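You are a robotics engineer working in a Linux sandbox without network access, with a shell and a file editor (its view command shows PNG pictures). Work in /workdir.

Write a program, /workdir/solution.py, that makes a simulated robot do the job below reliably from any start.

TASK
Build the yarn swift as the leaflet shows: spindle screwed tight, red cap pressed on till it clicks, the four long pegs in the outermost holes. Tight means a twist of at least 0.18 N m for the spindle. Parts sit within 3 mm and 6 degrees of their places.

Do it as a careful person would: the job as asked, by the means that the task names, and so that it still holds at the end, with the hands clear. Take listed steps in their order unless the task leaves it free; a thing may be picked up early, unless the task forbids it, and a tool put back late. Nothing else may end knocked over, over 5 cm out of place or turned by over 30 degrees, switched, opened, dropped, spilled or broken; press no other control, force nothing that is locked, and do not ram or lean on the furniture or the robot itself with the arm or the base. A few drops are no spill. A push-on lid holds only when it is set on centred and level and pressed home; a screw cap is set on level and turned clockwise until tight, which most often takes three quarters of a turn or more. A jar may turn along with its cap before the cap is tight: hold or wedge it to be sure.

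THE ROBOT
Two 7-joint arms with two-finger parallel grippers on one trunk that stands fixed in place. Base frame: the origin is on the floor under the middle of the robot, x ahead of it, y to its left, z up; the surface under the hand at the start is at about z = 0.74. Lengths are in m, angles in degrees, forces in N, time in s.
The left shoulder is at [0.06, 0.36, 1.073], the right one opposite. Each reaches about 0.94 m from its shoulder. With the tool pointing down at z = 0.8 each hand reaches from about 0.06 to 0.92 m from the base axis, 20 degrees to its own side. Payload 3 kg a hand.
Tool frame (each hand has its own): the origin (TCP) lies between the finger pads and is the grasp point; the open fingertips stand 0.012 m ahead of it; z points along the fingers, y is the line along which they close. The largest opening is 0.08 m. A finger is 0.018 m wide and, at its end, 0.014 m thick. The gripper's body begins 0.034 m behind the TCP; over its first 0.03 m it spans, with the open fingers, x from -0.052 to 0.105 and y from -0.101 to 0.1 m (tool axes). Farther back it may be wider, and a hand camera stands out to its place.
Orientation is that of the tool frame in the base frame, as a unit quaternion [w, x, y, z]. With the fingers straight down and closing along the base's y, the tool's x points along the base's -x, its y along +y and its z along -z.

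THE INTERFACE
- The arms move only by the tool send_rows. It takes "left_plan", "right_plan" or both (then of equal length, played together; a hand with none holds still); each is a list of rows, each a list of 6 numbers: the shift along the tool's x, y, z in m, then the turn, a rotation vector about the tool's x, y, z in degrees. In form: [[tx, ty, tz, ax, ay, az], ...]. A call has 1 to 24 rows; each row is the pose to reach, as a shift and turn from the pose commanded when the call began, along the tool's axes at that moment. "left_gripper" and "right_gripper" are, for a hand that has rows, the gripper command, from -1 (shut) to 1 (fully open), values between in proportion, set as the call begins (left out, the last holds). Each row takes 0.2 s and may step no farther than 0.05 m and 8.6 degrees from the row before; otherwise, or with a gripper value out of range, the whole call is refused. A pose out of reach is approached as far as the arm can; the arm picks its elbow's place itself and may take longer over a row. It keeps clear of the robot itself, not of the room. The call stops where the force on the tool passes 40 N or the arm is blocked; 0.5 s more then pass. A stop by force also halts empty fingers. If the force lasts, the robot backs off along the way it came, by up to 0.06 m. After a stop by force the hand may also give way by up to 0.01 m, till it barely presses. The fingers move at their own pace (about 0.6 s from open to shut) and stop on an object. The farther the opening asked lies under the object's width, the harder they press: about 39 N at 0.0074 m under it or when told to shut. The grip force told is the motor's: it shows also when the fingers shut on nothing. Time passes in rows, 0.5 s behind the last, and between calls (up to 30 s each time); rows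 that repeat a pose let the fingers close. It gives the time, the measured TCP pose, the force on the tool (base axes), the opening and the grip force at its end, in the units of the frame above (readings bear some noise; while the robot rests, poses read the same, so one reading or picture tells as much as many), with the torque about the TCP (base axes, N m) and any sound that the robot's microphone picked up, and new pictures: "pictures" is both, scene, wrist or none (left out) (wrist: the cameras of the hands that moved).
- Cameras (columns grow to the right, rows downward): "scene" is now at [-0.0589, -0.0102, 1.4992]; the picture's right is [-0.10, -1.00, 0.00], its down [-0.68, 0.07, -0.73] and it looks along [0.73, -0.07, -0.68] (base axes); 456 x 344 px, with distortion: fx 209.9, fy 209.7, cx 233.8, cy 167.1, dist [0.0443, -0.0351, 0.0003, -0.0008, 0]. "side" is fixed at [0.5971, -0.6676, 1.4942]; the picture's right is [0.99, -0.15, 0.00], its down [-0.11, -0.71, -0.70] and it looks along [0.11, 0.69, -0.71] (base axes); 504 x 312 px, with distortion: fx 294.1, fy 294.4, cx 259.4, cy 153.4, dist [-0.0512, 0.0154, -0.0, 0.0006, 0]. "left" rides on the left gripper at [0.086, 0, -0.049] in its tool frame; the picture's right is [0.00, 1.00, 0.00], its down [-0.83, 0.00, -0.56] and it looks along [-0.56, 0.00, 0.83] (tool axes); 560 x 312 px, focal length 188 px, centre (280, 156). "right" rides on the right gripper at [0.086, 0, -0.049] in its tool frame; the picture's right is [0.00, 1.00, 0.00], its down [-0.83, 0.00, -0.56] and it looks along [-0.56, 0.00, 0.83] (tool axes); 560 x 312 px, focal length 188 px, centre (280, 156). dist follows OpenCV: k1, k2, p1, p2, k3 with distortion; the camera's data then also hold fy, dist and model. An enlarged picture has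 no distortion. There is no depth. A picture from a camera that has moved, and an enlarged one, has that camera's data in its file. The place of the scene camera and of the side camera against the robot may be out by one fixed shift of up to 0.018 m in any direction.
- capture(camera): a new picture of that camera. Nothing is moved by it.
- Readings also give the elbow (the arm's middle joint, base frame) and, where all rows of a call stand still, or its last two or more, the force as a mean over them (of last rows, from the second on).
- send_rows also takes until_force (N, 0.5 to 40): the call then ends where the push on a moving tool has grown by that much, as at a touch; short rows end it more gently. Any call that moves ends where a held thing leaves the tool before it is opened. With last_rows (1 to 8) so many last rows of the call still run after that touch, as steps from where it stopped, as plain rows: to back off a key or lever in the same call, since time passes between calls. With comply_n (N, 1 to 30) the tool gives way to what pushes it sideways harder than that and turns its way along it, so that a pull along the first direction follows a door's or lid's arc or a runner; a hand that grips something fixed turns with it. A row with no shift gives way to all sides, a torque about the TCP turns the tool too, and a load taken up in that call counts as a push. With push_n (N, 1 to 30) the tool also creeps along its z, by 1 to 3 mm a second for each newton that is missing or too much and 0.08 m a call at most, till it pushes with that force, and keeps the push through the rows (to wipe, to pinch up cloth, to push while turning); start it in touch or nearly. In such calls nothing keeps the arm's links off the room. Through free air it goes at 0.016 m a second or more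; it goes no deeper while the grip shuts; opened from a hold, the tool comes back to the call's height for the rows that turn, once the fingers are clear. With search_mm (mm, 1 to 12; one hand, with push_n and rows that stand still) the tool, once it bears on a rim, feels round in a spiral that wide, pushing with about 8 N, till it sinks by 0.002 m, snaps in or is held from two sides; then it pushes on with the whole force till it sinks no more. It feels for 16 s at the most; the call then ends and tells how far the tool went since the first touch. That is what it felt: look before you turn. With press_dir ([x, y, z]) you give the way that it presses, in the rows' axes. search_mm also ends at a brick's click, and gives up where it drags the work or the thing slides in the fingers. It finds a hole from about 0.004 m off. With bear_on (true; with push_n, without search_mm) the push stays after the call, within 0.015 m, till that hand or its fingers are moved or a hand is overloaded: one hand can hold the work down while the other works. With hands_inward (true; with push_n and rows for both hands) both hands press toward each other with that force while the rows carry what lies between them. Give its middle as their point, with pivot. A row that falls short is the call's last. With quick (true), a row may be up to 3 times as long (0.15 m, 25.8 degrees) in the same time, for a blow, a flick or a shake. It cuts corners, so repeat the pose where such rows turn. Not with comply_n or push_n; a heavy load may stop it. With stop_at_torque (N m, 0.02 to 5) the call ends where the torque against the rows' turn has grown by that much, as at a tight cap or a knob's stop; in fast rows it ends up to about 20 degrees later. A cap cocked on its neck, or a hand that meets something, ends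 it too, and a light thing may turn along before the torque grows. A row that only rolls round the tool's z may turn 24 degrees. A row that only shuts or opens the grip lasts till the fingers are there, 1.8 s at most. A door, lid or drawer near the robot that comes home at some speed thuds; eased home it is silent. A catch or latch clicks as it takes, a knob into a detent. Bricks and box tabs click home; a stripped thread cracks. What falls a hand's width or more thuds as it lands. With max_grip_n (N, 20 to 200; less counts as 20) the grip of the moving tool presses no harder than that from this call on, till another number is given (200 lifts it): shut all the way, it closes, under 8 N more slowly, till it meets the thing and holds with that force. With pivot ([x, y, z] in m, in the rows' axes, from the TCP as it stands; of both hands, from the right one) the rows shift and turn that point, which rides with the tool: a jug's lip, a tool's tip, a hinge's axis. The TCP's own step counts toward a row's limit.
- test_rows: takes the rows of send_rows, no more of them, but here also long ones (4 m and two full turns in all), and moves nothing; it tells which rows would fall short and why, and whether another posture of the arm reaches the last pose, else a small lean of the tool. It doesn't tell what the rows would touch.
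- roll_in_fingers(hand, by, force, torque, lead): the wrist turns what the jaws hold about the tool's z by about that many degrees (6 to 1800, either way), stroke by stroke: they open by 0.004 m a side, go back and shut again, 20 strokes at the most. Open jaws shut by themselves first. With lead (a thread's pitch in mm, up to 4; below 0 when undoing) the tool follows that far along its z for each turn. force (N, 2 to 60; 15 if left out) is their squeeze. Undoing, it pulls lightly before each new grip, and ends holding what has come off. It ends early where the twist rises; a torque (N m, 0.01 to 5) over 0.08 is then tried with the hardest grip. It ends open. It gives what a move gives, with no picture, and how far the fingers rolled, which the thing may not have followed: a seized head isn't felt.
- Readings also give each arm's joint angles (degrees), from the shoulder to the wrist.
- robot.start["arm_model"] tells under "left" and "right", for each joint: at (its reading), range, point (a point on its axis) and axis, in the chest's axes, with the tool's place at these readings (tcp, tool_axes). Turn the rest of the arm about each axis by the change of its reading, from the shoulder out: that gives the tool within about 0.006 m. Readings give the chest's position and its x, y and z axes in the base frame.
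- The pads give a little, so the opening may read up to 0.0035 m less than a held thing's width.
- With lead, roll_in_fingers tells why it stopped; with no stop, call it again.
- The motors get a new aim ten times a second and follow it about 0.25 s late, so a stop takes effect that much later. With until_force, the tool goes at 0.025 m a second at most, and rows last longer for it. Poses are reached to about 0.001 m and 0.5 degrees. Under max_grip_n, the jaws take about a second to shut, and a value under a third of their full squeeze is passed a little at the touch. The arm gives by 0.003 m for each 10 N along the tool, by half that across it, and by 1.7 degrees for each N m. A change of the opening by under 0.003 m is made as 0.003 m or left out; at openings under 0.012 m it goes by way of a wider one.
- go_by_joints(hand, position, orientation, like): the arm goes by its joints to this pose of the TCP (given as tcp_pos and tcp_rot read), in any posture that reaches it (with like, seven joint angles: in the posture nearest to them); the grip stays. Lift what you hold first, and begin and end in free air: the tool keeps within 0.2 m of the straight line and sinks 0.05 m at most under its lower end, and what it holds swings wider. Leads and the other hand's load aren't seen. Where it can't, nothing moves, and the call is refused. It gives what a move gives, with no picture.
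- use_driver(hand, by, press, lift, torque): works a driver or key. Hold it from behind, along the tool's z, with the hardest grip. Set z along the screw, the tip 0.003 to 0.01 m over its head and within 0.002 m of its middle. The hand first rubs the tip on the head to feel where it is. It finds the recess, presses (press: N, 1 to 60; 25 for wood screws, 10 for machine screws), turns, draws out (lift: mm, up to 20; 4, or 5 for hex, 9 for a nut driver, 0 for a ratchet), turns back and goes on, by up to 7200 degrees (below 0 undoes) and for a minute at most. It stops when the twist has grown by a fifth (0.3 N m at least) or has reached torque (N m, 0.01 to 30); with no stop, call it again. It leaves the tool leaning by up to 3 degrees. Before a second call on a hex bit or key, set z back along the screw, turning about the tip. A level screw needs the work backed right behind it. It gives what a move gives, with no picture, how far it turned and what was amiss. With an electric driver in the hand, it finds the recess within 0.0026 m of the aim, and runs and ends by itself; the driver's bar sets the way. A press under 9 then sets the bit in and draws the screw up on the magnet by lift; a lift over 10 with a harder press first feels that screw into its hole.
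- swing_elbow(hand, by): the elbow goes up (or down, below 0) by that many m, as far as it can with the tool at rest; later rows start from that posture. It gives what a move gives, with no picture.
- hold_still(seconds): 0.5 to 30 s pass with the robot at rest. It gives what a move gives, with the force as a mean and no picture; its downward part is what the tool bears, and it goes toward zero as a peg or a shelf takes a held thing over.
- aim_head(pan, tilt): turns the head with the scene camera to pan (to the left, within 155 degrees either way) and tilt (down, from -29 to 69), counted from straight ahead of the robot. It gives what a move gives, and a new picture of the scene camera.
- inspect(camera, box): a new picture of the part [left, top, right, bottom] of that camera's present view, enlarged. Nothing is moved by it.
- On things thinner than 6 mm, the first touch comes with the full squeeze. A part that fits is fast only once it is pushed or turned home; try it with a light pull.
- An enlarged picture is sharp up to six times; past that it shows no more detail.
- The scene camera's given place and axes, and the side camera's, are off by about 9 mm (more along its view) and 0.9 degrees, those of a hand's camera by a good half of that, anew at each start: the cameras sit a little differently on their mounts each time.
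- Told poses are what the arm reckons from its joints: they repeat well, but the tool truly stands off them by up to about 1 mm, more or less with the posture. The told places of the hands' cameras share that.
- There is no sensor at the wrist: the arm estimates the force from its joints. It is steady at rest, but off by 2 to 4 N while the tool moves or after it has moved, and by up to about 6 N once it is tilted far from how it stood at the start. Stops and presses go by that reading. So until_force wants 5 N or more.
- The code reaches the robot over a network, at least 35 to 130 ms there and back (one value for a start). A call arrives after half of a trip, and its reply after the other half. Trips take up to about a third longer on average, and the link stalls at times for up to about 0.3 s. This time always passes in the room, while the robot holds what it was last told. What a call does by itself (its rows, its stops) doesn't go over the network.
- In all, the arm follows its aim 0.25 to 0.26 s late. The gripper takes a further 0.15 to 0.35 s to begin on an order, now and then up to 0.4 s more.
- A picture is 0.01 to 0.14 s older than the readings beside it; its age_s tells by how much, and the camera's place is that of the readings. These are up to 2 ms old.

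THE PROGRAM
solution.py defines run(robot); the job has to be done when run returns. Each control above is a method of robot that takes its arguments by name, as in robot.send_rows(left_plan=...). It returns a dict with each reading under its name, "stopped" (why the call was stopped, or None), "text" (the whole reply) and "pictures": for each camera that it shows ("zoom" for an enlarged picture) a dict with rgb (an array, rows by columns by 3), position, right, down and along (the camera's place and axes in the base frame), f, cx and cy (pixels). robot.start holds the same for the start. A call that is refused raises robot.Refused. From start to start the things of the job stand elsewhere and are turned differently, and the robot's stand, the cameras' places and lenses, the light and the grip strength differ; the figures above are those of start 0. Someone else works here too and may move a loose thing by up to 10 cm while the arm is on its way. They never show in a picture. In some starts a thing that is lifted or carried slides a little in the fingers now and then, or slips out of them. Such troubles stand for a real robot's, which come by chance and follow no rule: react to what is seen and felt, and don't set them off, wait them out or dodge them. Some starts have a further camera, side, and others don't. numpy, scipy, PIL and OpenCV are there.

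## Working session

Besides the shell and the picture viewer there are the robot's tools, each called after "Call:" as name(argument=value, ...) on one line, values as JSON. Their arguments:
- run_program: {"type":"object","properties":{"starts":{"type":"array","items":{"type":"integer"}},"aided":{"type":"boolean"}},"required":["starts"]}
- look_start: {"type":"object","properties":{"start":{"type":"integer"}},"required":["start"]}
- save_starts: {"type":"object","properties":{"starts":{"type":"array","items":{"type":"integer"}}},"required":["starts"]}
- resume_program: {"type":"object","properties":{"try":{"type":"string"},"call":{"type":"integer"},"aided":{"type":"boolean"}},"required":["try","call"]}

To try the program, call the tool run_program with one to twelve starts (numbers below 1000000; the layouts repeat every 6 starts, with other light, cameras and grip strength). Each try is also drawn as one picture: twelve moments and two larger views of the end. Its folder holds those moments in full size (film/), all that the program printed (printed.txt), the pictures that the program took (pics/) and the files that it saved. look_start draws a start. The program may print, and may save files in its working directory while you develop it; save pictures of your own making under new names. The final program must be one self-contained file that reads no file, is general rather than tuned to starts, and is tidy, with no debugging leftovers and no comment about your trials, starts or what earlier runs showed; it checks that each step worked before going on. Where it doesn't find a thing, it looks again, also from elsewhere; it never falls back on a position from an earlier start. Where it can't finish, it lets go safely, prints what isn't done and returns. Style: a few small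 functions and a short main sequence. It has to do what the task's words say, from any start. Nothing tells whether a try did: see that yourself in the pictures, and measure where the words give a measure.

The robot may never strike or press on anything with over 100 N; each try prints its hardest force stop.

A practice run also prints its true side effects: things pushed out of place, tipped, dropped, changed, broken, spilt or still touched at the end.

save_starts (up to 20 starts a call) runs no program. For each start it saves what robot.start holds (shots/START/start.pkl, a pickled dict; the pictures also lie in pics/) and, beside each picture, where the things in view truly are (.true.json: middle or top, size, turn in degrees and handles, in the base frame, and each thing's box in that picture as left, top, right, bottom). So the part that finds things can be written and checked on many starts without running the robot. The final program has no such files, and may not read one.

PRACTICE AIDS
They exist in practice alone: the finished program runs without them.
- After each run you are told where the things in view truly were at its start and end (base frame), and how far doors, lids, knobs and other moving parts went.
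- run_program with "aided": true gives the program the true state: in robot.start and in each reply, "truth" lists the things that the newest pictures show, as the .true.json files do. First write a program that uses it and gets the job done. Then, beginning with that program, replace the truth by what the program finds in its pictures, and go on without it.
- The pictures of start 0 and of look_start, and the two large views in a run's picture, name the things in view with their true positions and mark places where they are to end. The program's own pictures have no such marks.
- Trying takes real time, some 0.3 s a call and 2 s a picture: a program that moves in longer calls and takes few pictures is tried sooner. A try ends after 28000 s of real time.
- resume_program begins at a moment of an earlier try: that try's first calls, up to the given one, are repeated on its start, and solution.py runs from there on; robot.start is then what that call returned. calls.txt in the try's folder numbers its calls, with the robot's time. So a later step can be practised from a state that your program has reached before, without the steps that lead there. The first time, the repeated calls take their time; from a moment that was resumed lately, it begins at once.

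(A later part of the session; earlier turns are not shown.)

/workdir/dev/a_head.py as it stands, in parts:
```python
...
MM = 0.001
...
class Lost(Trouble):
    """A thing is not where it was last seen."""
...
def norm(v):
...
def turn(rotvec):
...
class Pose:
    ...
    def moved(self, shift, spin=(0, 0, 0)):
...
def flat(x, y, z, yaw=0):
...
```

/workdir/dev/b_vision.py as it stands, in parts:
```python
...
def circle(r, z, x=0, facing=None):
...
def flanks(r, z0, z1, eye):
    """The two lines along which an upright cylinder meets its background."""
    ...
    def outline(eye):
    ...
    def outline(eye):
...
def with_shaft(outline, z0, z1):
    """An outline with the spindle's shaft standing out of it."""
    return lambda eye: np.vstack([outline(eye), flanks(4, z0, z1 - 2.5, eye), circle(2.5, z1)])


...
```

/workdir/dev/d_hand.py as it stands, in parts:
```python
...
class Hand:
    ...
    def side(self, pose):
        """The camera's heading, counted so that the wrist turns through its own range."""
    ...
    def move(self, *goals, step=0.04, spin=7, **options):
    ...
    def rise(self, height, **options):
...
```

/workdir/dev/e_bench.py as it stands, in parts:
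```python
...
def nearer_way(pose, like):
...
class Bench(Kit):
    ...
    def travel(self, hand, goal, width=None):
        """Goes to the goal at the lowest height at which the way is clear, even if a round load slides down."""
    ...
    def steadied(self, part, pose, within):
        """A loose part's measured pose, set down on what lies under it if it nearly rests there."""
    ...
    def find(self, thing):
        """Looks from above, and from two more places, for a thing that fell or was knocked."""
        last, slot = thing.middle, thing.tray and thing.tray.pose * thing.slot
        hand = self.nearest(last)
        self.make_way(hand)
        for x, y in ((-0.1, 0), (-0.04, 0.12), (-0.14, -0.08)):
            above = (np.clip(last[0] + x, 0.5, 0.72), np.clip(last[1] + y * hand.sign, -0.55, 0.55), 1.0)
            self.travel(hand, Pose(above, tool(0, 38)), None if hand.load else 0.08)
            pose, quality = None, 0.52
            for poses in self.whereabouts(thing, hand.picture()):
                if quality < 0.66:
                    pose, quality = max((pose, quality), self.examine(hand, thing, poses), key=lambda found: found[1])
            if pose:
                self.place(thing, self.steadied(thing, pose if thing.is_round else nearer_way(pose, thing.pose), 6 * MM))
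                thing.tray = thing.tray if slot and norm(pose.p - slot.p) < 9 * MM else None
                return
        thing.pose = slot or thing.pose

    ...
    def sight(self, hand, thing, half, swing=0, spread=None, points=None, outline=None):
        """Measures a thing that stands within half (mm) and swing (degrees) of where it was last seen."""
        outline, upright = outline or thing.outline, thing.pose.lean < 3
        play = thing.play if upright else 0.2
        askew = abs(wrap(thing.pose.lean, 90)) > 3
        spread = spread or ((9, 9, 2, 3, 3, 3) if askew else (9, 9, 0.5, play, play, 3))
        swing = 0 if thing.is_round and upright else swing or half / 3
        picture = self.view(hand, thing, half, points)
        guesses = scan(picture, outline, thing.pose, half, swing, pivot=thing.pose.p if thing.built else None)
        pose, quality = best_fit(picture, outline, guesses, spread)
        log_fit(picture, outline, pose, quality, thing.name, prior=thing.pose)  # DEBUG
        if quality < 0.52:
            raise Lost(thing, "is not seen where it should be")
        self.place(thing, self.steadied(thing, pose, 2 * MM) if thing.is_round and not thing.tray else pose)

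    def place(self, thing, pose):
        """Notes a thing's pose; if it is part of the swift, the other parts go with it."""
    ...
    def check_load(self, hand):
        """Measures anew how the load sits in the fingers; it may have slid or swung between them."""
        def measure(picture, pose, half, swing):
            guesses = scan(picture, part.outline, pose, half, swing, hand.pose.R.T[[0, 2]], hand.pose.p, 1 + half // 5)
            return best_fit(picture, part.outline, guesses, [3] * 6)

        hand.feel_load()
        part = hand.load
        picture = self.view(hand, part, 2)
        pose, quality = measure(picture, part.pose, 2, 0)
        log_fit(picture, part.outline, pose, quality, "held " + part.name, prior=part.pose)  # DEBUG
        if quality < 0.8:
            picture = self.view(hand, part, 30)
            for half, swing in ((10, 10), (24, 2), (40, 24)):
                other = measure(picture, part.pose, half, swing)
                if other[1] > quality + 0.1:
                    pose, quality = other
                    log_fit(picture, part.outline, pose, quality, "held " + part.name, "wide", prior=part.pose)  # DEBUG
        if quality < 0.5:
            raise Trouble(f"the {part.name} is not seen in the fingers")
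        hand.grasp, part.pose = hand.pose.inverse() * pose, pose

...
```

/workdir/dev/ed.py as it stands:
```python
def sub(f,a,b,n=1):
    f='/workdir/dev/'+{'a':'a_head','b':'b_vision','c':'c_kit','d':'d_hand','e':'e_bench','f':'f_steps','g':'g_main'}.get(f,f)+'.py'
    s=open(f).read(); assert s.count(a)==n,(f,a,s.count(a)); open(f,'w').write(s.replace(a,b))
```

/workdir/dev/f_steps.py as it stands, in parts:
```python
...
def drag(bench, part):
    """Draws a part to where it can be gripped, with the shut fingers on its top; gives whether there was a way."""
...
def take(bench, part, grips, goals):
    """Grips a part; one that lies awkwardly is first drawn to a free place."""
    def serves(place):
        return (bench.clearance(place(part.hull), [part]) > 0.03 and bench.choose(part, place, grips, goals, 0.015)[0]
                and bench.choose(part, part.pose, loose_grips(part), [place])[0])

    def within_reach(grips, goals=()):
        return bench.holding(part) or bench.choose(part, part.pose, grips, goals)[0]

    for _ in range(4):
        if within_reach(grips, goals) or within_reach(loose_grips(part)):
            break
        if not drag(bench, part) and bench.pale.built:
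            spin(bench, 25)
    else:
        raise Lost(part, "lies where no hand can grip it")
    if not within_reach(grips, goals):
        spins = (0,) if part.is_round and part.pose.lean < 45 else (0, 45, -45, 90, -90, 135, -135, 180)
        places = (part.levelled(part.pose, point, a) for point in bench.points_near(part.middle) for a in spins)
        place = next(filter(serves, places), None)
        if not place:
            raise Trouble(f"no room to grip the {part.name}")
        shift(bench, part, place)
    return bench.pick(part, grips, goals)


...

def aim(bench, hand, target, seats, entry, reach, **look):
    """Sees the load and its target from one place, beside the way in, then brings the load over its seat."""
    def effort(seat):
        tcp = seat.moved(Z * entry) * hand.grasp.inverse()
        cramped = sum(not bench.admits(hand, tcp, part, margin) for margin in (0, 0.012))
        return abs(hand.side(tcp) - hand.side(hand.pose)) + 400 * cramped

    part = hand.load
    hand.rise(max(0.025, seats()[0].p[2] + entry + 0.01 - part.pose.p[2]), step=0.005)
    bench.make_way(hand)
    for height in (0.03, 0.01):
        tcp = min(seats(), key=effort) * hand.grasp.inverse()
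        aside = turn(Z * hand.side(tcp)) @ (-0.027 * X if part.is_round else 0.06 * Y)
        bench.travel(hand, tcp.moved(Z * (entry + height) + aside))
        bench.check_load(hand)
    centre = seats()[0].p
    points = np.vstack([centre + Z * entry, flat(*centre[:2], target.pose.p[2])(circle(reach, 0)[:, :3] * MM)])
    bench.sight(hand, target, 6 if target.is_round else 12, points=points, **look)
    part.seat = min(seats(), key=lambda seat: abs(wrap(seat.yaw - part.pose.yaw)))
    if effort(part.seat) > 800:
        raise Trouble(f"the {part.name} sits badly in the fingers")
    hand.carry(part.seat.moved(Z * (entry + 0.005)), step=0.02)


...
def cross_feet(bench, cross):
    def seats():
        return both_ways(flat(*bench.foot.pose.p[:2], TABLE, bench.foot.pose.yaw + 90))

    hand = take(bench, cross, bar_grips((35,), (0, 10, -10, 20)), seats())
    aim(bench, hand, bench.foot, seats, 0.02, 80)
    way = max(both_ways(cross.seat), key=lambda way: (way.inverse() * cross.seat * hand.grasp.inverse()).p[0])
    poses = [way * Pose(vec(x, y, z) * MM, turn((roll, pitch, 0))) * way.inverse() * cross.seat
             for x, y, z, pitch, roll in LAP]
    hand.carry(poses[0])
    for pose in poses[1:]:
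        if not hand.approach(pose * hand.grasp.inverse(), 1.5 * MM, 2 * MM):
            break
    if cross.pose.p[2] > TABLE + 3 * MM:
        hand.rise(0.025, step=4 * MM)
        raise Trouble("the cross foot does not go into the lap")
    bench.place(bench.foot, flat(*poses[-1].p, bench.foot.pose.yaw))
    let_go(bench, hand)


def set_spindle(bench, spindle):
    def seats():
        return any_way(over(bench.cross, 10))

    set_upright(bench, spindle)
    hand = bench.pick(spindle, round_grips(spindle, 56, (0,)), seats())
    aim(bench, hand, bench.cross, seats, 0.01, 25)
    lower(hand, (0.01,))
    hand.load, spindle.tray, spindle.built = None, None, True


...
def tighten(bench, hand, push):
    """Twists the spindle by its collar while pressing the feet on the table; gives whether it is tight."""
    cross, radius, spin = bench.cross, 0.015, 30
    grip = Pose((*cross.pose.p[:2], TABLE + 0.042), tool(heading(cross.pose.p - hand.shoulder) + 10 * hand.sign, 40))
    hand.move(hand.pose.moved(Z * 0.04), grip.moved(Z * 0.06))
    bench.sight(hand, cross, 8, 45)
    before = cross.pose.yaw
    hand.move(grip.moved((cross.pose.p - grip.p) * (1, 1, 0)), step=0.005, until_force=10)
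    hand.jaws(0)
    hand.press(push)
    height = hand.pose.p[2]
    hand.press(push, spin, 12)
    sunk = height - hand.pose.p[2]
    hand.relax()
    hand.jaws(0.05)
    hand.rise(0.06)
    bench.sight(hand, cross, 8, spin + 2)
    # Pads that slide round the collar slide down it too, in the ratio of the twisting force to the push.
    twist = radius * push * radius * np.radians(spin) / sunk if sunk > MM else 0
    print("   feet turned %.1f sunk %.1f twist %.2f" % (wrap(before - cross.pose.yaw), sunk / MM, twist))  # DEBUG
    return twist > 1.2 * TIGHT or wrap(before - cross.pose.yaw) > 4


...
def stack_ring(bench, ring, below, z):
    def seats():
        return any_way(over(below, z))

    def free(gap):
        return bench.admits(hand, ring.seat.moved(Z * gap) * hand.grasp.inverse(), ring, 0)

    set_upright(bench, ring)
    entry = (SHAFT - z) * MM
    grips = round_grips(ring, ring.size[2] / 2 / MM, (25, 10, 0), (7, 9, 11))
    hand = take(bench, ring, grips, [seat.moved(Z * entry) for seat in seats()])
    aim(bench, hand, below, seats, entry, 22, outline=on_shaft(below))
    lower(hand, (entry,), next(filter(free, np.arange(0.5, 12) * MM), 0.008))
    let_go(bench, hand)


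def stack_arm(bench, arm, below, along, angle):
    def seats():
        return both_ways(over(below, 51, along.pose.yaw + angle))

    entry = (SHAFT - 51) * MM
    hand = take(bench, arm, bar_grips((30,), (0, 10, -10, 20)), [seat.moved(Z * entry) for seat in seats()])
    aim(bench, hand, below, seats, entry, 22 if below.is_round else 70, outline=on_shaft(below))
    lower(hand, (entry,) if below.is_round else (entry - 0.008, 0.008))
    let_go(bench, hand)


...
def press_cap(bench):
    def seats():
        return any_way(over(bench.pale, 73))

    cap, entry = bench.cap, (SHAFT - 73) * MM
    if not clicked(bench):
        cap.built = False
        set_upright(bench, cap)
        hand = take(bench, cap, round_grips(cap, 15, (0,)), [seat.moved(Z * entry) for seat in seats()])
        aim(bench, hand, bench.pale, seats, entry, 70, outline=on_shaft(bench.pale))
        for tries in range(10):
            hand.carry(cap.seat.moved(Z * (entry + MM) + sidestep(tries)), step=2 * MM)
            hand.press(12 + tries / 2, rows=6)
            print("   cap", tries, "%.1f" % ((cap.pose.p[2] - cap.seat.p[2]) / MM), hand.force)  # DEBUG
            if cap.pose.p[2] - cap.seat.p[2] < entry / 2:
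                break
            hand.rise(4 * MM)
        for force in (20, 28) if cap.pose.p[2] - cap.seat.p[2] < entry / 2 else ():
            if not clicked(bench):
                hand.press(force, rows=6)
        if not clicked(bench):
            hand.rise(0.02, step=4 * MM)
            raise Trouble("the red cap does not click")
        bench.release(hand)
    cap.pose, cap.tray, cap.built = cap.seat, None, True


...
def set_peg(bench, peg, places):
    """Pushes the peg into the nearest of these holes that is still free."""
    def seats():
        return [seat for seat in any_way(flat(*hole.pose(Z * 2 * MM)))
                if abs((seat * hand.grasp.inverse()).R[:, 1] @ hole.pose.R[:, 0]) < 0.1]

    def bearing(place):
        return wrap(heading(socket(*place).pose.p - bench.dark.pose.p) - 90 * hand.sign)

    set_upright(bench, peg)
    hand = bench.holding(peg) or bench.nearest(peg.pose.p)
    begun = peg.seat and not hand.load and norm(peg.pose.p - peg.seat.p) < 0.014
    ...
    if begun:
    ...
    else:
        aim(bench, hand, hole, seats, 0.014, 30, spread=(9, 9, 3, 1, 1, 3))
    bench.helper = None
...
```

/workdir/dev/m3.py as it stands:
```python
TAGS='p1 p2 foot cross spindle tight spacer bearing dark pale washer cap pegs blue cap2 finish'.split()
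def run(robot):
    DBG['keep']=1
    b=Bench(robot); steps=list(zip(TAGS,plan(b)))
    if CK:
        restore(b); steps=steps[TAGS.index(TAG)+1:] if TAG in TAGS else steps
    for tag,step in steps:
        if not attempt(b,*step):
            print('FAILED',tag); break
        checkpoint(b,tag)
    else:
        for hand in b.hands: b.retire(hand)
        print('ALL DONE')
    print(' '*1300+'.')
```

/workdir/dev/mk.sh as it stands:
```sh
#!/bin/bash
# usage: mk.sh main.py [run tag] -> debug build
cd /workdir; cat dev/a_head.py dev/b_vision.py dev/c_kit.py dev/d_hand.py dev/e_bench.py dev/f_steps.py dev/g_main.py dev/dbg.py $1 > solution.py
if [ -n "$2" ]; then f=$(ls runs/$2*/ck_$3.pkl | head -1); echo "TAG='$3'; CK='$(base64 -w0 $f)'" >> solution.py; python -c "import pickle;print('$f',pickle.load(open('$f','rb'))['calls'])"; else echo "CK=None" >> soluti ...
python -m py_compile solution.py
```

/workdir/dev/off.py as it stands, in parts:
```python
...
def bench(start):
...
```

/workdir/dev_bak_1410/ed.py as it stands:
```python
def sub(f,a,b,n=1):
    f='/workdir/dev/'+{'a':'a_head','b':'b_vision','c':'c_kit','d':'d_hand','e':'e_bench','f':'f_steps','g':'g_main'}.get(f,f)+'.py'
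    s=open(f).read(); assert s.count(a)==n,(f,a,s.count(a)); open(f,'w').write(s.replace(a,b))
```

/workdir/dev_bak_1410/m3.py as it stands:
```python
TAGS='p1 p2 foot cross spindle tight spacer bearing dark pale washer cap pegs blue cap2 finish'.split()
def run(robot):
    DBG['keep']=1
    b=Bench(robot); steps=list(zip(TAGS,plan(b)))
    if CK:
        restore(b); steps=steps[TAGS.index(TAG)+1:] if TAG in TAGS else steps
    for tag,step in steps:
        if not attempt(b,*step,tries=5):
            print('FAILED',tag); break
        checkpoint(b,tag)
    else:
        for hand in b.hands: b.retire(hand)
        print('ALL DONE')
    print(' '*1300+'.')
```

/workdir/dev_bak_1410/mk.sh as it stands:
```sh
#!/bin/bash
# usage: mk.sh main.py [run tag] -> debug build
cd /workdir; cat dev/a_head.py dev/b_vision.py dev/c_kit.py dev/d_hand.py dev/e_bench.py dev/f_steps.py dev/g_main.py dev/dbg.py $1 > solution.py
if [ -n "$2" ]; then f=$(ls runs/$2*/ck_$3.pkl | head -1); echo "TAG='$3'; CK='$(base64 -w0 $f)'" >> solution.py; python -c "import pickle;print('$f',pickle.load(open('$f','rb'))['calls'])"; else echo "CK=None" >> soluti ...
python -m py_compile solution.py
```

```bash
cd /workdir; cat > /tmp/e7.py <<'EOF'
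exec(open('/workdir/dev/ed.py').read())
sub('b','''    return lambda eye: np.vstack([outline(eye), flanks(4, z0, z1 - 2.5, eye), circle(2.5, z1)])''',
'''    return lambda eye: np.vstack([outline(eye), flanks(4, z0, z1 - 2.5, eye), circle(4, z1 - 1.5), circle(2.6, z1)])''')
sub('f','def aim(bench, hand, target, seats, entry, reach, **look):','def aim(bench, hand, target, seats, entry, **look):')
sub('f','''        aside = turn(Z * hand.side(tcp)) @ (-0.027 * X if part.is_round else 0.06 * Y)
        bench.travel(hand, tcp.moved(Z * (entry + height) + aside))
        bench.check_load(hand)
    centre = seats()[0].p
''','''        asides = [-0.027 * X] if part.is_round else [0.06 * Y, -0.06 * Y]
        poses = [tcp.moved(turn(Z * hand.side(tcp)) @ aside + Z * (entry + height)) for aside in asides]
        bench.travel(hand, next(filter(hand.reaches, poses), poses[-1]))
        bench.check_load(hand)
    centre, reach = seats()[0].p, min(75, target.blocks[:, 0].max() / MM + 6)
''')
sub('f','seats, 0.02, 80)','seats, 0.02)')
sub('f','seats, 0.01, 25)','seats, 0.01)')
sub('f','seats, entry, 22, outline','seats, entry, outline')
sub('f','seats, entry, 22 if below.is_round else 70, outline','seats, entry, outline')
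sub('f','seats, entry, 70, outline','seats, entry, outline')
sub('f','seats, 0.014, 30, spread','seats, 0.014, spread')
sub('f','''    hand.move(hand.pose.moved(Z * 0.04), grip.moved(Z * 0.06))
''','''    hand.rise(0.06)
    bench.travel(hand, grip.moved(Z * 0.06))
''')
sub('e','''        if quality < 0.52:
            raise Lost(thing, "is not seen''','''        if quality < (0.38 if norm(pose.p - thing.pose.p) < 3 * MM else 0.52):
            raise Lost(thing, "is not seen''')
sub('e','''        if quality < 0.5:
''','''        if quality < 0.4:
''')
sub('e','''                self.place(thing, self.steadied(thing, pose if thing.is_round else nearer_way(pose, thing.pose), 6 * MM))
                thing.tray = thing.tray if slot and norm(pose.p - slot.p) < 9 * MM else None
                return
''','''                thing.tray = thing.tray if slot and norm(pose.p - slot.p) < 0.011 and pose.lean < 9 else None
                pose = pose if thing.is_round else nearer_way(pose, thing.pose)
                self.place(thing, flat(*pose.p[:2], slot.p[2]) if thing.tray else self.steadied(thing, pose, 6 * MM))
                return
''')
sub('f','''        if not drag(bench, part) and bench.pale.built:
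''','''        if not drag(bench, part) and bench.pale.built and norm(part.middle - bench.pale.middle) < 0.33:
''')
EOF
python /tmp/e7.py; dev/mk.sh dev/m3.py
```

```text
(no output)
```

Call:
run_program(starts=[20,26,27,28,29,30], aided=true)

```text
start 20: the program ran to its end; ended at 1363 s after 800 calls; force stops 0; side effects: none; picture: runs/062_start20/film.png
truly, at the start (base frame, m): swift foot middle [0.833, -0.005, 0.75], turned -64.0 degrees; cross foot middle [0.805, 0.184, 0.75], turned 7.0 degrees; spacer ring middle [0.837, -0.251, 0.777], turned -79.0 degrees; bearing washer middle [0.849, -0.314, 0.774], turned -79.0 degrees; top washer middle [0.86, -0.368, 0.774], turned -79.0 degrees; dark swift arm middle [0.666, -0.098, 0.748], turned -86.0 degrees; pale swift arm middle [0.592, -0.12, 0.748], turned -92.0 degrees; skein peg middle [0.767, 0.305, 0.798], turned -56.0 degrees; skein peg middle [0.804, 0.33, 0.798], turned -56.0 degrees; skein peg middle [0.842, 0.355, 0.798], turned -56.0 degrees; skein peg middle [0.879, 0.38, 0.798], turned -56.0 degrees; yarn end peg middle [0.729, 0.28, 0.773], turned -56.0 degrees; spindle middle [0.771, -0.278, 0.786], turned -79.0 degrees; spindle cap middle [0.786, -0.357, 0.776], turned -79.0 degrees; peg holder middle [0.804, 0.33, 0.75], turned -56.0 degrees
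truly, at the end (base frame, m): swift foot middle [0.686, -0.019, 0.75], turned -92.0 degrees; cross foot middle [0.686, -0.019, 0.75], turned -2.0 degrees; spacer ring middle [0.686, -0.019, 0.781], turned -72.0 degrees; bearing washer middle [0.686, -0.02, 0.788], turned 25.0 degrees; top washer middle [0.687, -0.02, 0.809], turned 102.0 degrees; dark swift arm middle [0.687, -0.02, 0.799], turned 132.0 degrees; pale swift arm middle [0.687, -0.02, 0.799], turned -137.0 degrees; skein peg middle [0.827, -0.176, 0.845], turned -102.0 degrees; skein peg middle [0.531, -0.161, 0.845], turned 164.0 degrees; skein peg middle [0.547, 0.136, 0.845], turned 73.0 degrees; skein peg middle [0.841, 0.122, 0.845], turned -15.0 degrees; spindle middle [0.686, -0.019, 0.782], turned -82.0 degrees; spindle cap middle [0.686, -0.019, 0.825], turned -82.0 degrees; peg holder middle [0.804, 0.33, 0.75], turned -56.0 degrees; parts board middle [0.813, -0.311, 0.758], turned -79.0 degrees
t 91 skein peg 4 q=0.78 (0.6872 0.1883 0.7938 yaw 120.00 lean 0.11) true [0.688, 0.189] bot 0.793 yaw 32.0 tilt 1
CHECKPOINT pegs 725
  fit 92 skein peg 2 q=0.74 (0.6842 -0.2298 0.7932 yaw -58.64 lean 0.20) true [0.684, -0.229] bot 0.793 yaw -149.0 tilt 0
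  fit 93 yarn end peg q=0.72 (0.7288 0.2794 0.7456 yaw 32.91 lean 0.16) true [0.729, 0.28] bot 0.746 yaw -56.0 tilt 0
  fit 94 held yarn end peg q=0.82 (0.6875 0.0284 0.8366 yaw 120.21 lean 0.35) true [0.688, 0.029] bot 0.837 yaw 32.0 tilt 0
  fit 95 held yarn end peg q=0.91 (0.6875 0.0282 0.8170 yaw 119.72 lean 0.60) true [0.688, 0.029] bot 0.818 yaw 31.0 tilt 0
  fit 96 hole in the pale arm q=0.93 (0.6864 0.0548 0.7907 yaw 89.07 lean 0.09) 
   push 19:0 16:0 13:1 11:3 10:6 9:7 8:9 6:9 3:10 1:10 -1:9 -2:13 -2:18
  fit 97 yarn end peg q=0.72 (0.6848 0.0549 0.7921 yaw 120.01 lean 1.45) true [0.685, 0.055] bot 0.793 yaw 34.0 tilt 1
CHECKPOINT blue 788
CHECKPOINT cap2 788
  fit 98 dark arm q=0.96 (0.6855 -0.0211 0.7903 yaw 0.54 lean 0.07) true [0.686, -0.02] bot 0.791 yaw -179.0 tilt 0
  fit 99 dark arm q=0.90 (0.6853 -0.0210 0.7903 yaw -48.51 lean 0.08) true [0.687, -0.02] bot 0.791 yaw 132.0 tilt 0
CHECKPOINT finish 799
ALL DONE
                                                                                                                                                                                                                                                                                                                                                                                                                                                                                                                                                                                                                                                                                                                                                                                                                                                                                                                                                                                                                                                                                                                                                                                                                                                                                                                                                    .

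start 26: the program ran to its end; ended at 1346 s after 811 calls; force stops 0; side effects: none; picture: runs/062_start26/film.png
truly, at the start (base frame, m): swift foot middle [0.833, -0.005, 0.75], turned -64.0 degrees; cross foot middle [0.805, 0.184, 0.75], turned 7.0 degrees; spacer ring middle [0.837, -0.251, 0.777], turned -79.0 degrees; bearing washer middle [0.849, -0.314, 0.774], turned -79.0 degrees; top washer middle [0.86, -0.368, 0.774], turned -79.0 degrees; dark swift arm middle [0.666, -0.098, 0.748], turned -86.0 degrees; pale swift arm middle [0.592, -0.12, 0.748], turned -92.0 degrees; skein peg middle [0.767, 0.305, 0.798], turned -56.0 degrees; skein peg middle [0.804, 0.33, 0.798], turned -56.0 degrees; skein peg middle [0.842, 0.355, 0.798], turned -56.0 degrees; skein peg middle [0.879, 0.38, 0.798], turned -56.0 degrees; yarn end peg middle [0.729, 0.28, 0.773], turned -56.0 degrees; spindle middle [0.771, -0.278, 0.786], turned -79.0 degrees; spindle cap middle [0.786, -0.357, 0.776], turned -79.0 degrees; peg holder middle [0.804, 0.33, 0.75], turned -56.0 degrees
truly, at the end (base frame, m): swift foot middle [0.679, -0.018, 0.75], turned -98.0 degrees; cross foot middle [0.679, -0.018, 0.75], turned -8.0 degrees; spacer ring middle [0.679, -0.019, 0.781], turned -89.0 degrees; bearing washer middle [0.679, -0.018, 0.788], turned 163.0 degrees; top washer middle [0.679, -0.018, 0.809], turned -77.0 degrees; dark swift arm middle [0.679, -0.018, 0.799], turned -51.0 degrees; pale swift arm middle [0.679, -0.018, 0.799], turned 39.0 degrees; skein peg middle [0.548, 0.146, 0.845], turned 75.0 degrees; skein peg middle [0.516, -0.151, 0.845], turned 166.0 degrees; skein peg middle [0.809, -0.182, 0.845], turned -111.0 degrees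; skein peg middle [0.841, 0.114, 0.845], turned -19.0 degrees; yarn end peg middle [0.736, 0.028, 0.82], turned -14.0 degrees; spindle middle [0.679, -0.018, 0.782], turned -85.0 degrees; spindle cap middle [0.679, -0.018, 0.825], turned -77.0 degrees; peg holder middle [0.804, 0.33, 0.75], turned -56.0 degrees; parts board middle [0.813, -0.311, 0.758], turned -79.0 degrees
96 skein peg 2 q=0.78 (0.6782 -0.2274 0.7930 yaw -51.63 lean 0.22) true [0.679, -0.228] bot 0.793 yaw -143.0 tilt 0
  fit 97 yarn end peg q=0.63 (0.7296 0.2796 0.7458 yaw 33.21 lean 0.48) true [0.729, 0.28] bot 0.746 yaw -56.0 tilt 0
  fit 98 held yarn end peg q=0.83 (0.6791 0.0301 0.8386 yaw 130.15 lean 1.59) true [0.679, 0.031] bot 0.838 yaw 40.0 tilt 0
  fit 99 held yarn end peg q=0.76 (0.6784 0.0294 0.8178 yaw 129.97 lean 0.17) true [0.678, 0.03] bot 0.817 yaw 40.0 tilt 1
  fit 100 held yarn end peg q=0.90 (0.6784 0.0293 0.8178 yaw 129.97 lean 0.25) true [0.678, 0.03] bot 0.817 yaw 40.0 tilt 1 wide
  fit 101 hole in the pale arm q=0.93 (0.6796 0.0562 0.7915 yaw -90.46 lean 0.18) 
   push 19:0 16:2 13:1 13:5 12:8 11:10 10:12 8:14 6:13 4:13 1:13 -0:14 -0:18
  fit 102 yarn end peg q=0.64 (0.6775 0.0534 0.7940 yaw 130.00 lean 0.85) true [0.678, 0.056] bot 0.793 yaw 38.0 tilt 3
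CHECKPOINT blue 799
CHECKPOINT cap2 799
  fit 103 dark arm q=0.94 (0.6786 -0.0170 0.7898 yaw -178.01 lean 0.06) true [0.679, -0.018] bot 0.791 yaw 2.0 tilt 0
  fit 104 dark arm q=0.59 (0.6787 -0.0178 0.7898 yaw 128.93 lean 0.03) true [0.679, -0.018] bot 0.791 yaw -51.0 tilt 0
CHECKPOINT finish 810
ALL DONE
                                                                                                                                                                                                                                                                                                                                                                                                                                                                                                                                                                                                                                                                                                                                                                                                                                                                                                                                                                                                                                                                                                                                                                                                                                                                                                                                                    .

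start 27: the program ran to its end; ended at 2116 s after 1128 calls; force stops 0; side effects: none; picture: runs/062_start27/film.png
truly, at the start (base frame, m): swift foot middle [0.815, 0.003, 0.75], turned -55.0 degrees; cross foot middle [0.802, 0.193, 0.75], turned 9.0 degrees; spacer ring middle [0.862, -0.242, 0.777], turned -100.0 degrees; bearing washer middle [0.851, -0.306, 0.774], turned -100.0 degrees; top washer middle [0.841, -0.36, 0.774], turned -100.0 degrees; dark swift arm middle [0.681, -0.11, 0.748], turned -89.0 degrees; pale swift arm middle [0.621, -0.006, 0.748], turned -90.0 degrees; skein peg middle [0.642, 0.313, 0.798], turned -100.0 degrees; skein peg middle [0.686, 0.305, 0.798], turned -100.0 degrees; skein peg middle [0.73, 0.297, 0.798], turned -100.0 degrees; skein peg middle [0.775, 0.289, 0.798], turned -100.0 degrees; yarn end peg middle [0.597, 0.321, 0.773], turned -100.0 degrees; spindle middle [0.79, -0.245, 0.786], turned -100.0 degrees; spindle cap middle [0.777, -0.324, 0.776], turned -100.0 degrees; peg holder middle [0.686, 0.305, 0.75], turned -100.0 degrees; parts board middle [0.818, -0.291, 0.758], turned -100.0 degrees
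truly, at the end (base frame, m): swift foot middle [0.666, -0.011, 0.75], turned -103.0 degrees; cross foot middle [0.666, -0.01, 0.75], turned -13.0 degrees; spacer ring middle [0.666, -0.01, 0.781], turned -89.0 degrees; bearing washer middle [0.666, -0.01, 0.788], turned -73.0 degrees; top washer middle [0.666, -0.011, 0.809], turned -66.0 degrees; dark swift arm middle [0.666, -0.011, 0.799], turned -21.0 degrees; pale swift arm middle [0.666, -0.011, 0.799], turned 68.0 degrees; skein peg middle [0.861, -0.088, 0.845], turned -124.0 degrees; skein peg middle [0.587, -0.206, 0.845], turned 145.0 degrees; skein peg middle [0.47, 0.066, 0.845], turned 58.0 degrees; skein peg middle [0.775, 0.289, 0.798], turned -100.0 degrees; yarn end peg middle [0.597, 0.321, 0.773], turned -100.0 degrees; spindle middle [0.666, -0.011, 0.782], turned -109.0 degrees; spindle cap middle [0.666, -0.011, 0.825], turned -96.0 degrees; parts board middle [0.818, -0.291, 0.758], turned -100.0 degrees; leaflet middle [1.091, 0.0, 0.873], turned -95.0 degrees
 yaw -122.0 tilt 0 find
  fit 180 skein peg 4 q=0.81 (0.6739 0.2907 0.7477 yaw -10.11 lean 90.60) true [0.775, 0.289] bot 0.746 yaw -100.0 tilt 0 find
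  fit 181 dark arm q=0.90 (0.6677 -0.0102 0.7907 yaw 58.14 lean 0.68) true [0.666, -0.011] bot 0.791 yaw -122.0 tilt 0
  fit 182 dark arm q=0.96 (0.6675 -0.0100 0.7909 yaw 83.18 lean 0.05) true [0.666, -0.011] bot 0.791 yaw -96.0 tilt 0
  fit 183 dark arm q=0.82 (0.6665 -0.0115 0.7903 yaw 83.93 lean 0.08) true [0.666, -0.011] bot 0.791 yaw -96.0 tilt 0
  fit 184 dark arm q=0.95 (0.6663 -0.0109 0.7900 yaw 108.84 lean 0.06) true [0.666, -0.011] bot 0.791 yaw -72.0 tilt 0
  fit 185 dark arm q=0.95 (0.6650 -0.0110 0.7900 yaw 108.75 lean 0.12) true [0.666, -0.011] bot 0.791 yaw -72.0 tilt 0
  fit 186 dark arm q=0.79 (0.6646 -0.0109 0.7900 yaw 133.88 lean 0.06) true [0.666, -0.01] bot 0.791 yaw -46.0 tilt 0
  fit 187 dark arm q=0.89 (0.6644 -0.0105 0.7898 yaw 133.86 lean 0.02) true [0.666, -0.01] bot 0.791 yaw -46.0 tilt 0
  fit 188 dark arm q=0.92 (0.6648 -0.0115 0.7897 yaw 158.90 lean 0.01) true [0.666, -0.011] bot 0.791 yaw -21.0 tilt 0
skein pegs: the skein peg 4 lies where no hand can grip it
CHECKPOINT trouble1128 1128
FAILED pegs
                                                                                                                                                                                                                                                                                                                                                                                                                                                                                                                                                                                                                                                                                                                                                                                                                                                                                                                                                                                                                                                                                                                                                                                                                                                                                                                                                    .

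start 28: the program ran to its end; ended at 1443 s after 850 calls; force stops 0; side effects: none; picture: runs/062_start28/film.png
truly, at the start (base frame, m): swift foot middle [0.823, -0.053, 0.75], turned -99.0 degrees; cross foot middle [0.89, 0.205, 0.75], turned 1.0 degrees; spacer ring middle [0.846, -0.272, 0.777], turned -96.0 degrees; bearing washer middle [0.84, -0.336, 0.774], turned -96.0 degrees; top washer middle [0.834, -0.391, 0.774], turned -96.0 degrees; dark swift arm middle [0.68, -0.06, 0.748], turned -90.0 degrees; pale swift arm middle [0.622, -0.028, 0.748], turned -93.0 degrees; skein peg middle [0.66, 0.312, 0.798], turned -91.0 degrees; skein peg middle [0.705, 0.311, 0.798], turned -91.0 degrees; skein peg middle [0.75, 0.31, 0.798], turned -91.0 degrees; skein peg middle [0.795, 0.309, 0.798], turned -91.0 degrees; yarn end peg middle [0.615, 0.312, 0.773], turned -91.0 degrees; spindle middle [0.775, -0.279, 0.786], turned -96.0 degrees; spindle cap middle [0.767, -0.359, 0.776], turned -96.0 degrees; peg holder middle [0.705, 0.311, 0.75], turned -91.0 degrees
truly, at the end (base frame, m): swift foot middle [0.687, -0.027, 0.75], turned -122.0 degrees; cross foot middle [0.687, -0.027, 0.75], turned -32.0 degrees; spacer ring middle [0.687, -0.027, 0.781], turned -89.0 degrees; bearing washer middle [0.687, -0.027, 0.788], turned 4.0 degrees; top washer middle [0.687, -0.026, 0.809], turned 80.0 degrees; dark swift arm middle [0.687, -0.026, 0.799], turned 102.0 degrees; pale swift arm middle [0.687, -0.026, 0.799], turned -167.0 degrees; skein peg middle [0.732, -0.231, 0.845], turned -159.0 degrees; skein peg middle [0.482, -0.073, 0.845], turned 105.0 degrees; skein peg middle [0.642, 0.179, 0.845], turned 10.0 degrees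; skein peg middle [0.891, 0.021, 0.845], turned -70.0 degrees; yarn end peg middle [0.759, -0.009, 0.82], turned -75.0 degrees; spindle middle [0.687, -0.027, 0.782], turned -133.0 degrees; spindle cap middle [0.687, -0.027, 0.825], turned -96.0 degrees; peg holder middle [0.705, 0.311, 0.75], turned -91.0 degrees; parts board middle [0.806, -0.323, 0.758], turned -96.0 degrees

  fit 96 yarn end peg q=0.74 (0.6147 0.3124 0.7457 yaw -1.01 lean 0.60) true [0.615, 0.312] bot 0.746 yaw -91.0 tilt 0
  fit 97 held yarn end peg q=0.67 (0.6895 0.0196 0.8380 yaw 89.85 lean 2.25) true [0.69, 0.02] bot 0.838 yaw 0.0 tilt 1
  fit 98 held yarn end peg q=0.78 (0.6896 0.0197 0.8382 yaw 89.85 lean 2.68) true [0.69, 0.02] bot 0.837 yaw 0.0 tilt 1 wide
  fit 99 held yarn end peg q=0.76 (0.6886 0.0202 0.8163 yaw 89.92 lean 0.68) true [0.689, 0.02] bot 0.816 yaw 1.0 tilt 2
  fit 100 held yarn end peg q=0.86 (0.6886 0.0203 0.8166 yaw 89.91 lean 0.26) true [0.689, 0.02] bot 0.816 yaw 1.0 tilt 2 wide
  fit 101 hole in the pale arm q=0.93 (0.6884 0.0484 0.7911 yaw 89.25 lean 0.16) 
   push 19:0 17:0 14:0 12:2 11:5 10:6 8:6 6:6 3:4 1:5 -1:7 -1:12 -1:16 -1:20
  fit 102 yarn end peg q=0.64 (0.6861 0.0460 0.7936 yaw 90.00 lean 0.65) true [0.686, 0.048] bot 0.793 yaw 3.0 tilt 3
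CHECKPOINT blue 837
CHECKPOINT cap2 837
  fit 103 dark arm q=0.73 (0.6880 -0.0262 0.7899 yaw 1.49 lean 0.06) true [0.688, -0.027] bot 0.791 yaw -179.0 tilt 0
  fit 104 dark arm q=0.63 (0.6874 -0.0264 0.7896 yaw -77.32 lean 0.05) true [0.687, -0.026] bot 0.791 yaw 102.0 tilt 0
CHECKPOINT finish 848
ALL DONE
                                                                                                                                                                                                                                                                                                                                                                                                                                                                                                                                                                                                                                                                                                                                                                                                                                                                                                                                                                                                                                                                                                                                                                                                                                                                                                                                                    .

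start 29: the program ran to its end; ended at 1422 s after 847 calls; force stops 0; side effects: none; picture: runs/062_start29/film.png
truly, at the start (base frame, m): swift foot middle [0.769, -0.048, 0.75], turned -91.0 degrees; cross foot middle [0.85, 0.182, 0.75], turned 1.0 degrees; spacer ring middle [0.822, -0.296, 0.777], turned -60.0 degrees; bearing washer middle [0.855, -0.352, 0.774], turned -60.0 degrees; top washer middle [0.883, -0.399, 0.774], turned -60.0 degrees; dark swift arm middle [0.664, -0.003, 0.748], turned -89.0 degrees; pale swift arm middle [0.601, -0.059, 0.748], turned -88.0 degrees; skein peg middle [0.766, 0.336, 0.798], turned -102.0 degrees; skein peg middle [0.81, 0.326, 0.798], turned -102.0 degrees; skein peg middle [0.854, 0.317, 0.798], turned -102.0 degrees; skein peg middle [0.898, 0.307, 0.798], turned -102.0 degrees; yarn end peg middle [0.722, 0.345, 0.773], turned -102.0 degrees; spindle middle [0.769, -0.344, 0.786], turned -60.0 degrees; spindle cap middle [0.809, -0.413, 0.776], turned -60.0 degrees; peg holder middle [0.81, 0.326, 0.75], turned -102.0 degrees; parts board middle [0.819, -0.361, 0.758], turned -60.0 degrees
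truly, at the end (base frame, m): swift foot middle [0.684, -0.017, 0.75], turned -109.0 degrees; cross foot middle [0.685, -0.017, 0.75], turned -19.0 degrees; spacer ring middle [0.684, -0.018, 0.781], turned -53.0 degrees; bearing washer middle [0.684, -0.017, 0.788], turned 20.0 degrees; top washer middle [0.684, -0.017, 0.809], turned 120.0 degrees; dark swift arm middle [0.684, -0.017, 0.799], turned 115.0 degrees; pale swift arm middle [0.684, -0.017, 0.799], turned -155.0 degrees; skein peg middle [0.773, -0.208, 0.845], turned -166.0 degrees; skein peg middle [0.494, -0.108, 0.845], turned 104.0 degrees; skein peg middle [0.597, 0.172, 0.845], turned 13.0 degrees; skein peg middle [0.874, 0.073, 0.845], turned -77.0 degrees; yarn end peg middle [0.752, 0.015, 0.82], turned -76.0 degrees; spindle middle [0.684, -0.017, 0.782], turned -79.0 degrees; spindle cap middle [0.684, -0.017, 0.825], turned -57.0 degrees; parts board middle [0.819, -0.361, 0.758], turned -60.0 degrees; peg holder middle [0.81, 0.326, 0.75], turned -102.0 degrees
  fit 90 skein peg 2 q=0.71 (0.6839 -0.2298 0.7930 yaw -98.94 lean 0.51) true [0.683, -0.228] bot 0.793 yaw 169.0 tilt 1
  fit 91 yarn end peg q=0.66 (0.7220 0.3460 0.7458 yaw -12.29 lean 0.74) true [0.723, 0.346] bot 0.746 yaw -102.0 tilt 0
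  fit 92 held yarn end peg q=0.71 (0.6863 0.0305 0.8379 yaw 80.33 lean 0.63) true [0.686, 0.03] bot 0.838 yaw -10.0 tilt 1
  fit 93 held yarn end peg q=0.81 (0.6862 0.0302 0.8377 yaw 80.33 lean 0.35) true [0.686, 0.03] bot 0.838 yaw -10.0 tilt 1 wide
  fit 94 held yarn end peg q=0.83 (0.6866 0.0298 0.8177 yaw 79.84 lean 0.31) true [0.686, 0.029] bot 0.818 yaw -11.0 tilt 1
  fit 95 hole in the pale arm q=0.93 (0.6849 0.0584 0.7908 yaw 89.68 lean 0.15) 
   push 19:0 17:-1 14:-0 12:2 11:4 10:4 7:5 5:5 3:5 -0:6 -0:10 -1:14 -1:17
  fit 96 yarn end peg q=0.73 (0.6831 0.0583 0.7921 yaw 79.98 lean 3.01) true [0.683, 0.057] bot 0.793 yaw -11.0 tilt 2
CHECKPOINT blue 832
CHECKPOINT cap2 832
  fit 97 dark arm q=0.95 (0.6848 -0.0174 0.7904 yaw 1.24 lean 0.10) true [0.685, -0.018] bot 0.791 yaw -179.0 tilt 0
  fit 98 dark arm q=0.63 (0.6854 -0.0169 0.7904 yaw -64.78 lean 0.02) true [0.684, -0.017] bot 0.791 yaw 115.0 tilt 0
CHECKPOINT finish 846
ALL DONE
                                                                                                                                                                                                                                                                                                                                                                                                                                                                                                                                                                                                                                                                                                                                                                                                                                                                                                                                                                                                                                                                                                                                                                                                                                                                                                                                                    .

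start 30: the program ran to its end; ended at 1426 s after 834 calls; force stops 0; side effects: none; picture: runs/062_start30/film.png
truly, at the start (base frame, m): swift foot middle [0.806, -0.067, 0.75], turned -117.0 degrees; cross foot middle [0.804, 0.177, 0.75], turned 2.0 degrees; spacer ring middle [0.867, -0.288, 0.777], turned -92.0 degrees; bearing washer middle [0.865, -0.353, 0.774], turned -92.0 degrees; top washer middle [0.864, -0.408, 0.774], turned -92.0 degrees; dark swift arm middle [0.678, -0.097, 0.748], turned -90.0 degrees; pale swift arm middle [0.594, -0.103, 0.748], turned -88.0 degrees; skein peg middle [0.757, 0.283, 0.798], turned -87.0 degrees; skein peg middle [0.802, 0.285, 0.798], turned -87.0 degrees; skein peg middle [0.847, 0.287, 0.798], turned -87.0 degrees; skein peg middle [0.892, 0.289, 0.798], turned -87.0 degrees; yarn end peg middle [0.712, 0.281, 0.773], turned -87.0 degrees; spindle middle [0.796, -0.301, 0.786], turned -92.0 degrees; spindle cap middle [0.794, -0.381, 0.776], turned -92.0 degrees; peg holder middle [0.802, 0.285, 0.75], turned -87.0 degrees
truly, at the end (base frame, m): swift foot middle [0.684, -0.02, 0.75], turned -102.0 degrees; cross foot middle [0.684, -0.02, 0.75], turned -12.0 degrees; spacer ring middle [0.684, -0.02, 0.781], turned -81.0 degrees; bearing washer middle [0.683, -0.02, 0.788], turned 16.0 degrees; top washer middle [0.684, -0.019, 0.809], turned 87.0 degrees; dark swift arm middle [0.684, -0.019, 0.799], turned 122.0 degrees; pale swift arm middle [0.684, -0.019, 0.799], turned -147.0 degrees; skein peg middle [0.795, -0.197, 0.845], turned -136.0 degrees; skein peg middle [0.506, -0.133, 0.845], turned 135.0 degrees; skein peg middle [0.573, 0.158, 0.845], turned 43.0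 degrees; skein peg middle [0.86, 0.094, 0.845], turned -48.0 degrees; yarn end peg middle [0.746, 0.021, 0.82], turned -69.0 degrees; spindle middle [0.684, -0.02, 0.782], turned -110.0 degrees; spindle cap middle [0.684, -0.02, 0.825], turned -87.0 degrees; parts board middle [0.83, -0.343, 0.758], turned -92.0 degrees; peg holder middle [0.802, 0.285, 0.75], turned -87.0 degrees
6 skein peg 4 q=0.77 (0.6838 0.1909 0.7930 yaw 100.00 lean 0.23) true [0.684, 0.19] bot 0.793 yaw 9.0 tilt 0
CHECKPOINT pegs 755
  fit 97 skein peg 2 q=0.76 (0.6834 -0.2319 0.7927 yaw -78.37 lean 1.12) true [0.683, -0.229] bot 0.793 yaw -167.0 tilt 1
  fit 98 yarn end peg q=0.69 (0.7122 0.2815 0.7456 yaw 0.33 lean 0.38) true [0.712, 0.281] bot 0.746 yaw -87.0 tilt 0
  fit 99 held yarn end peg q=0.79 (0.6864 0.0273 0.8379 yaw 80.13 lean 1.46) true [0.687, 0.027] bot 0.838 yaw -9.0 tilt 1
  fit 100 held yarn end peg q=0.78 (0.6862 0.0278 0.8169 yaw 80.12 lean 0.46) true [0.686, 0.027] bot 0.817 yaw -9.0 tilt 1
  fit 101 hole in the pale arm q=0.93 (0.6842 0.0559 0.7909 yaw 89.73 lean 0.11) 
   push 19:0 16:1 15:2 12:3 11:5 10:7 7:8 5:7 2:7 -0:7 -0:11 -0:15 -1:18
  fit 102 yarn end peg q=0.73 (0.6822 0.0552 0.7919 yaw 79.99 lean 2.34) true [0.682, 0.055] bot 0.793 yaw -11.0 tilt 2
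CHECKPOINT blue 819
CHECKPOINT cap2 819
  fit 103 dark arm q=0.95 (0.6843 -0.0200 0.7903 yaw 1.28 lean 0.09) true [0.684, -0.02] bot 0.791 yaw -179.0 tilt 0
  fit 104 dark arm q=0.78 (0.6847 -0.0199 0.7905 yaw -57.73 lean 0.04) true [0.684, -0.019] bot 0.791 yaw 122.0 tilt 0
CHECKPOINT finish 833
ALL DONE
                                                                                                                                                                                                                                                                                                                                                                                                                                                                                                                                                                                                                                                                                                                                                                                                                                                                                                                                                                                                                                                                                                                                                                                                                                                                                                                                                    .
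```

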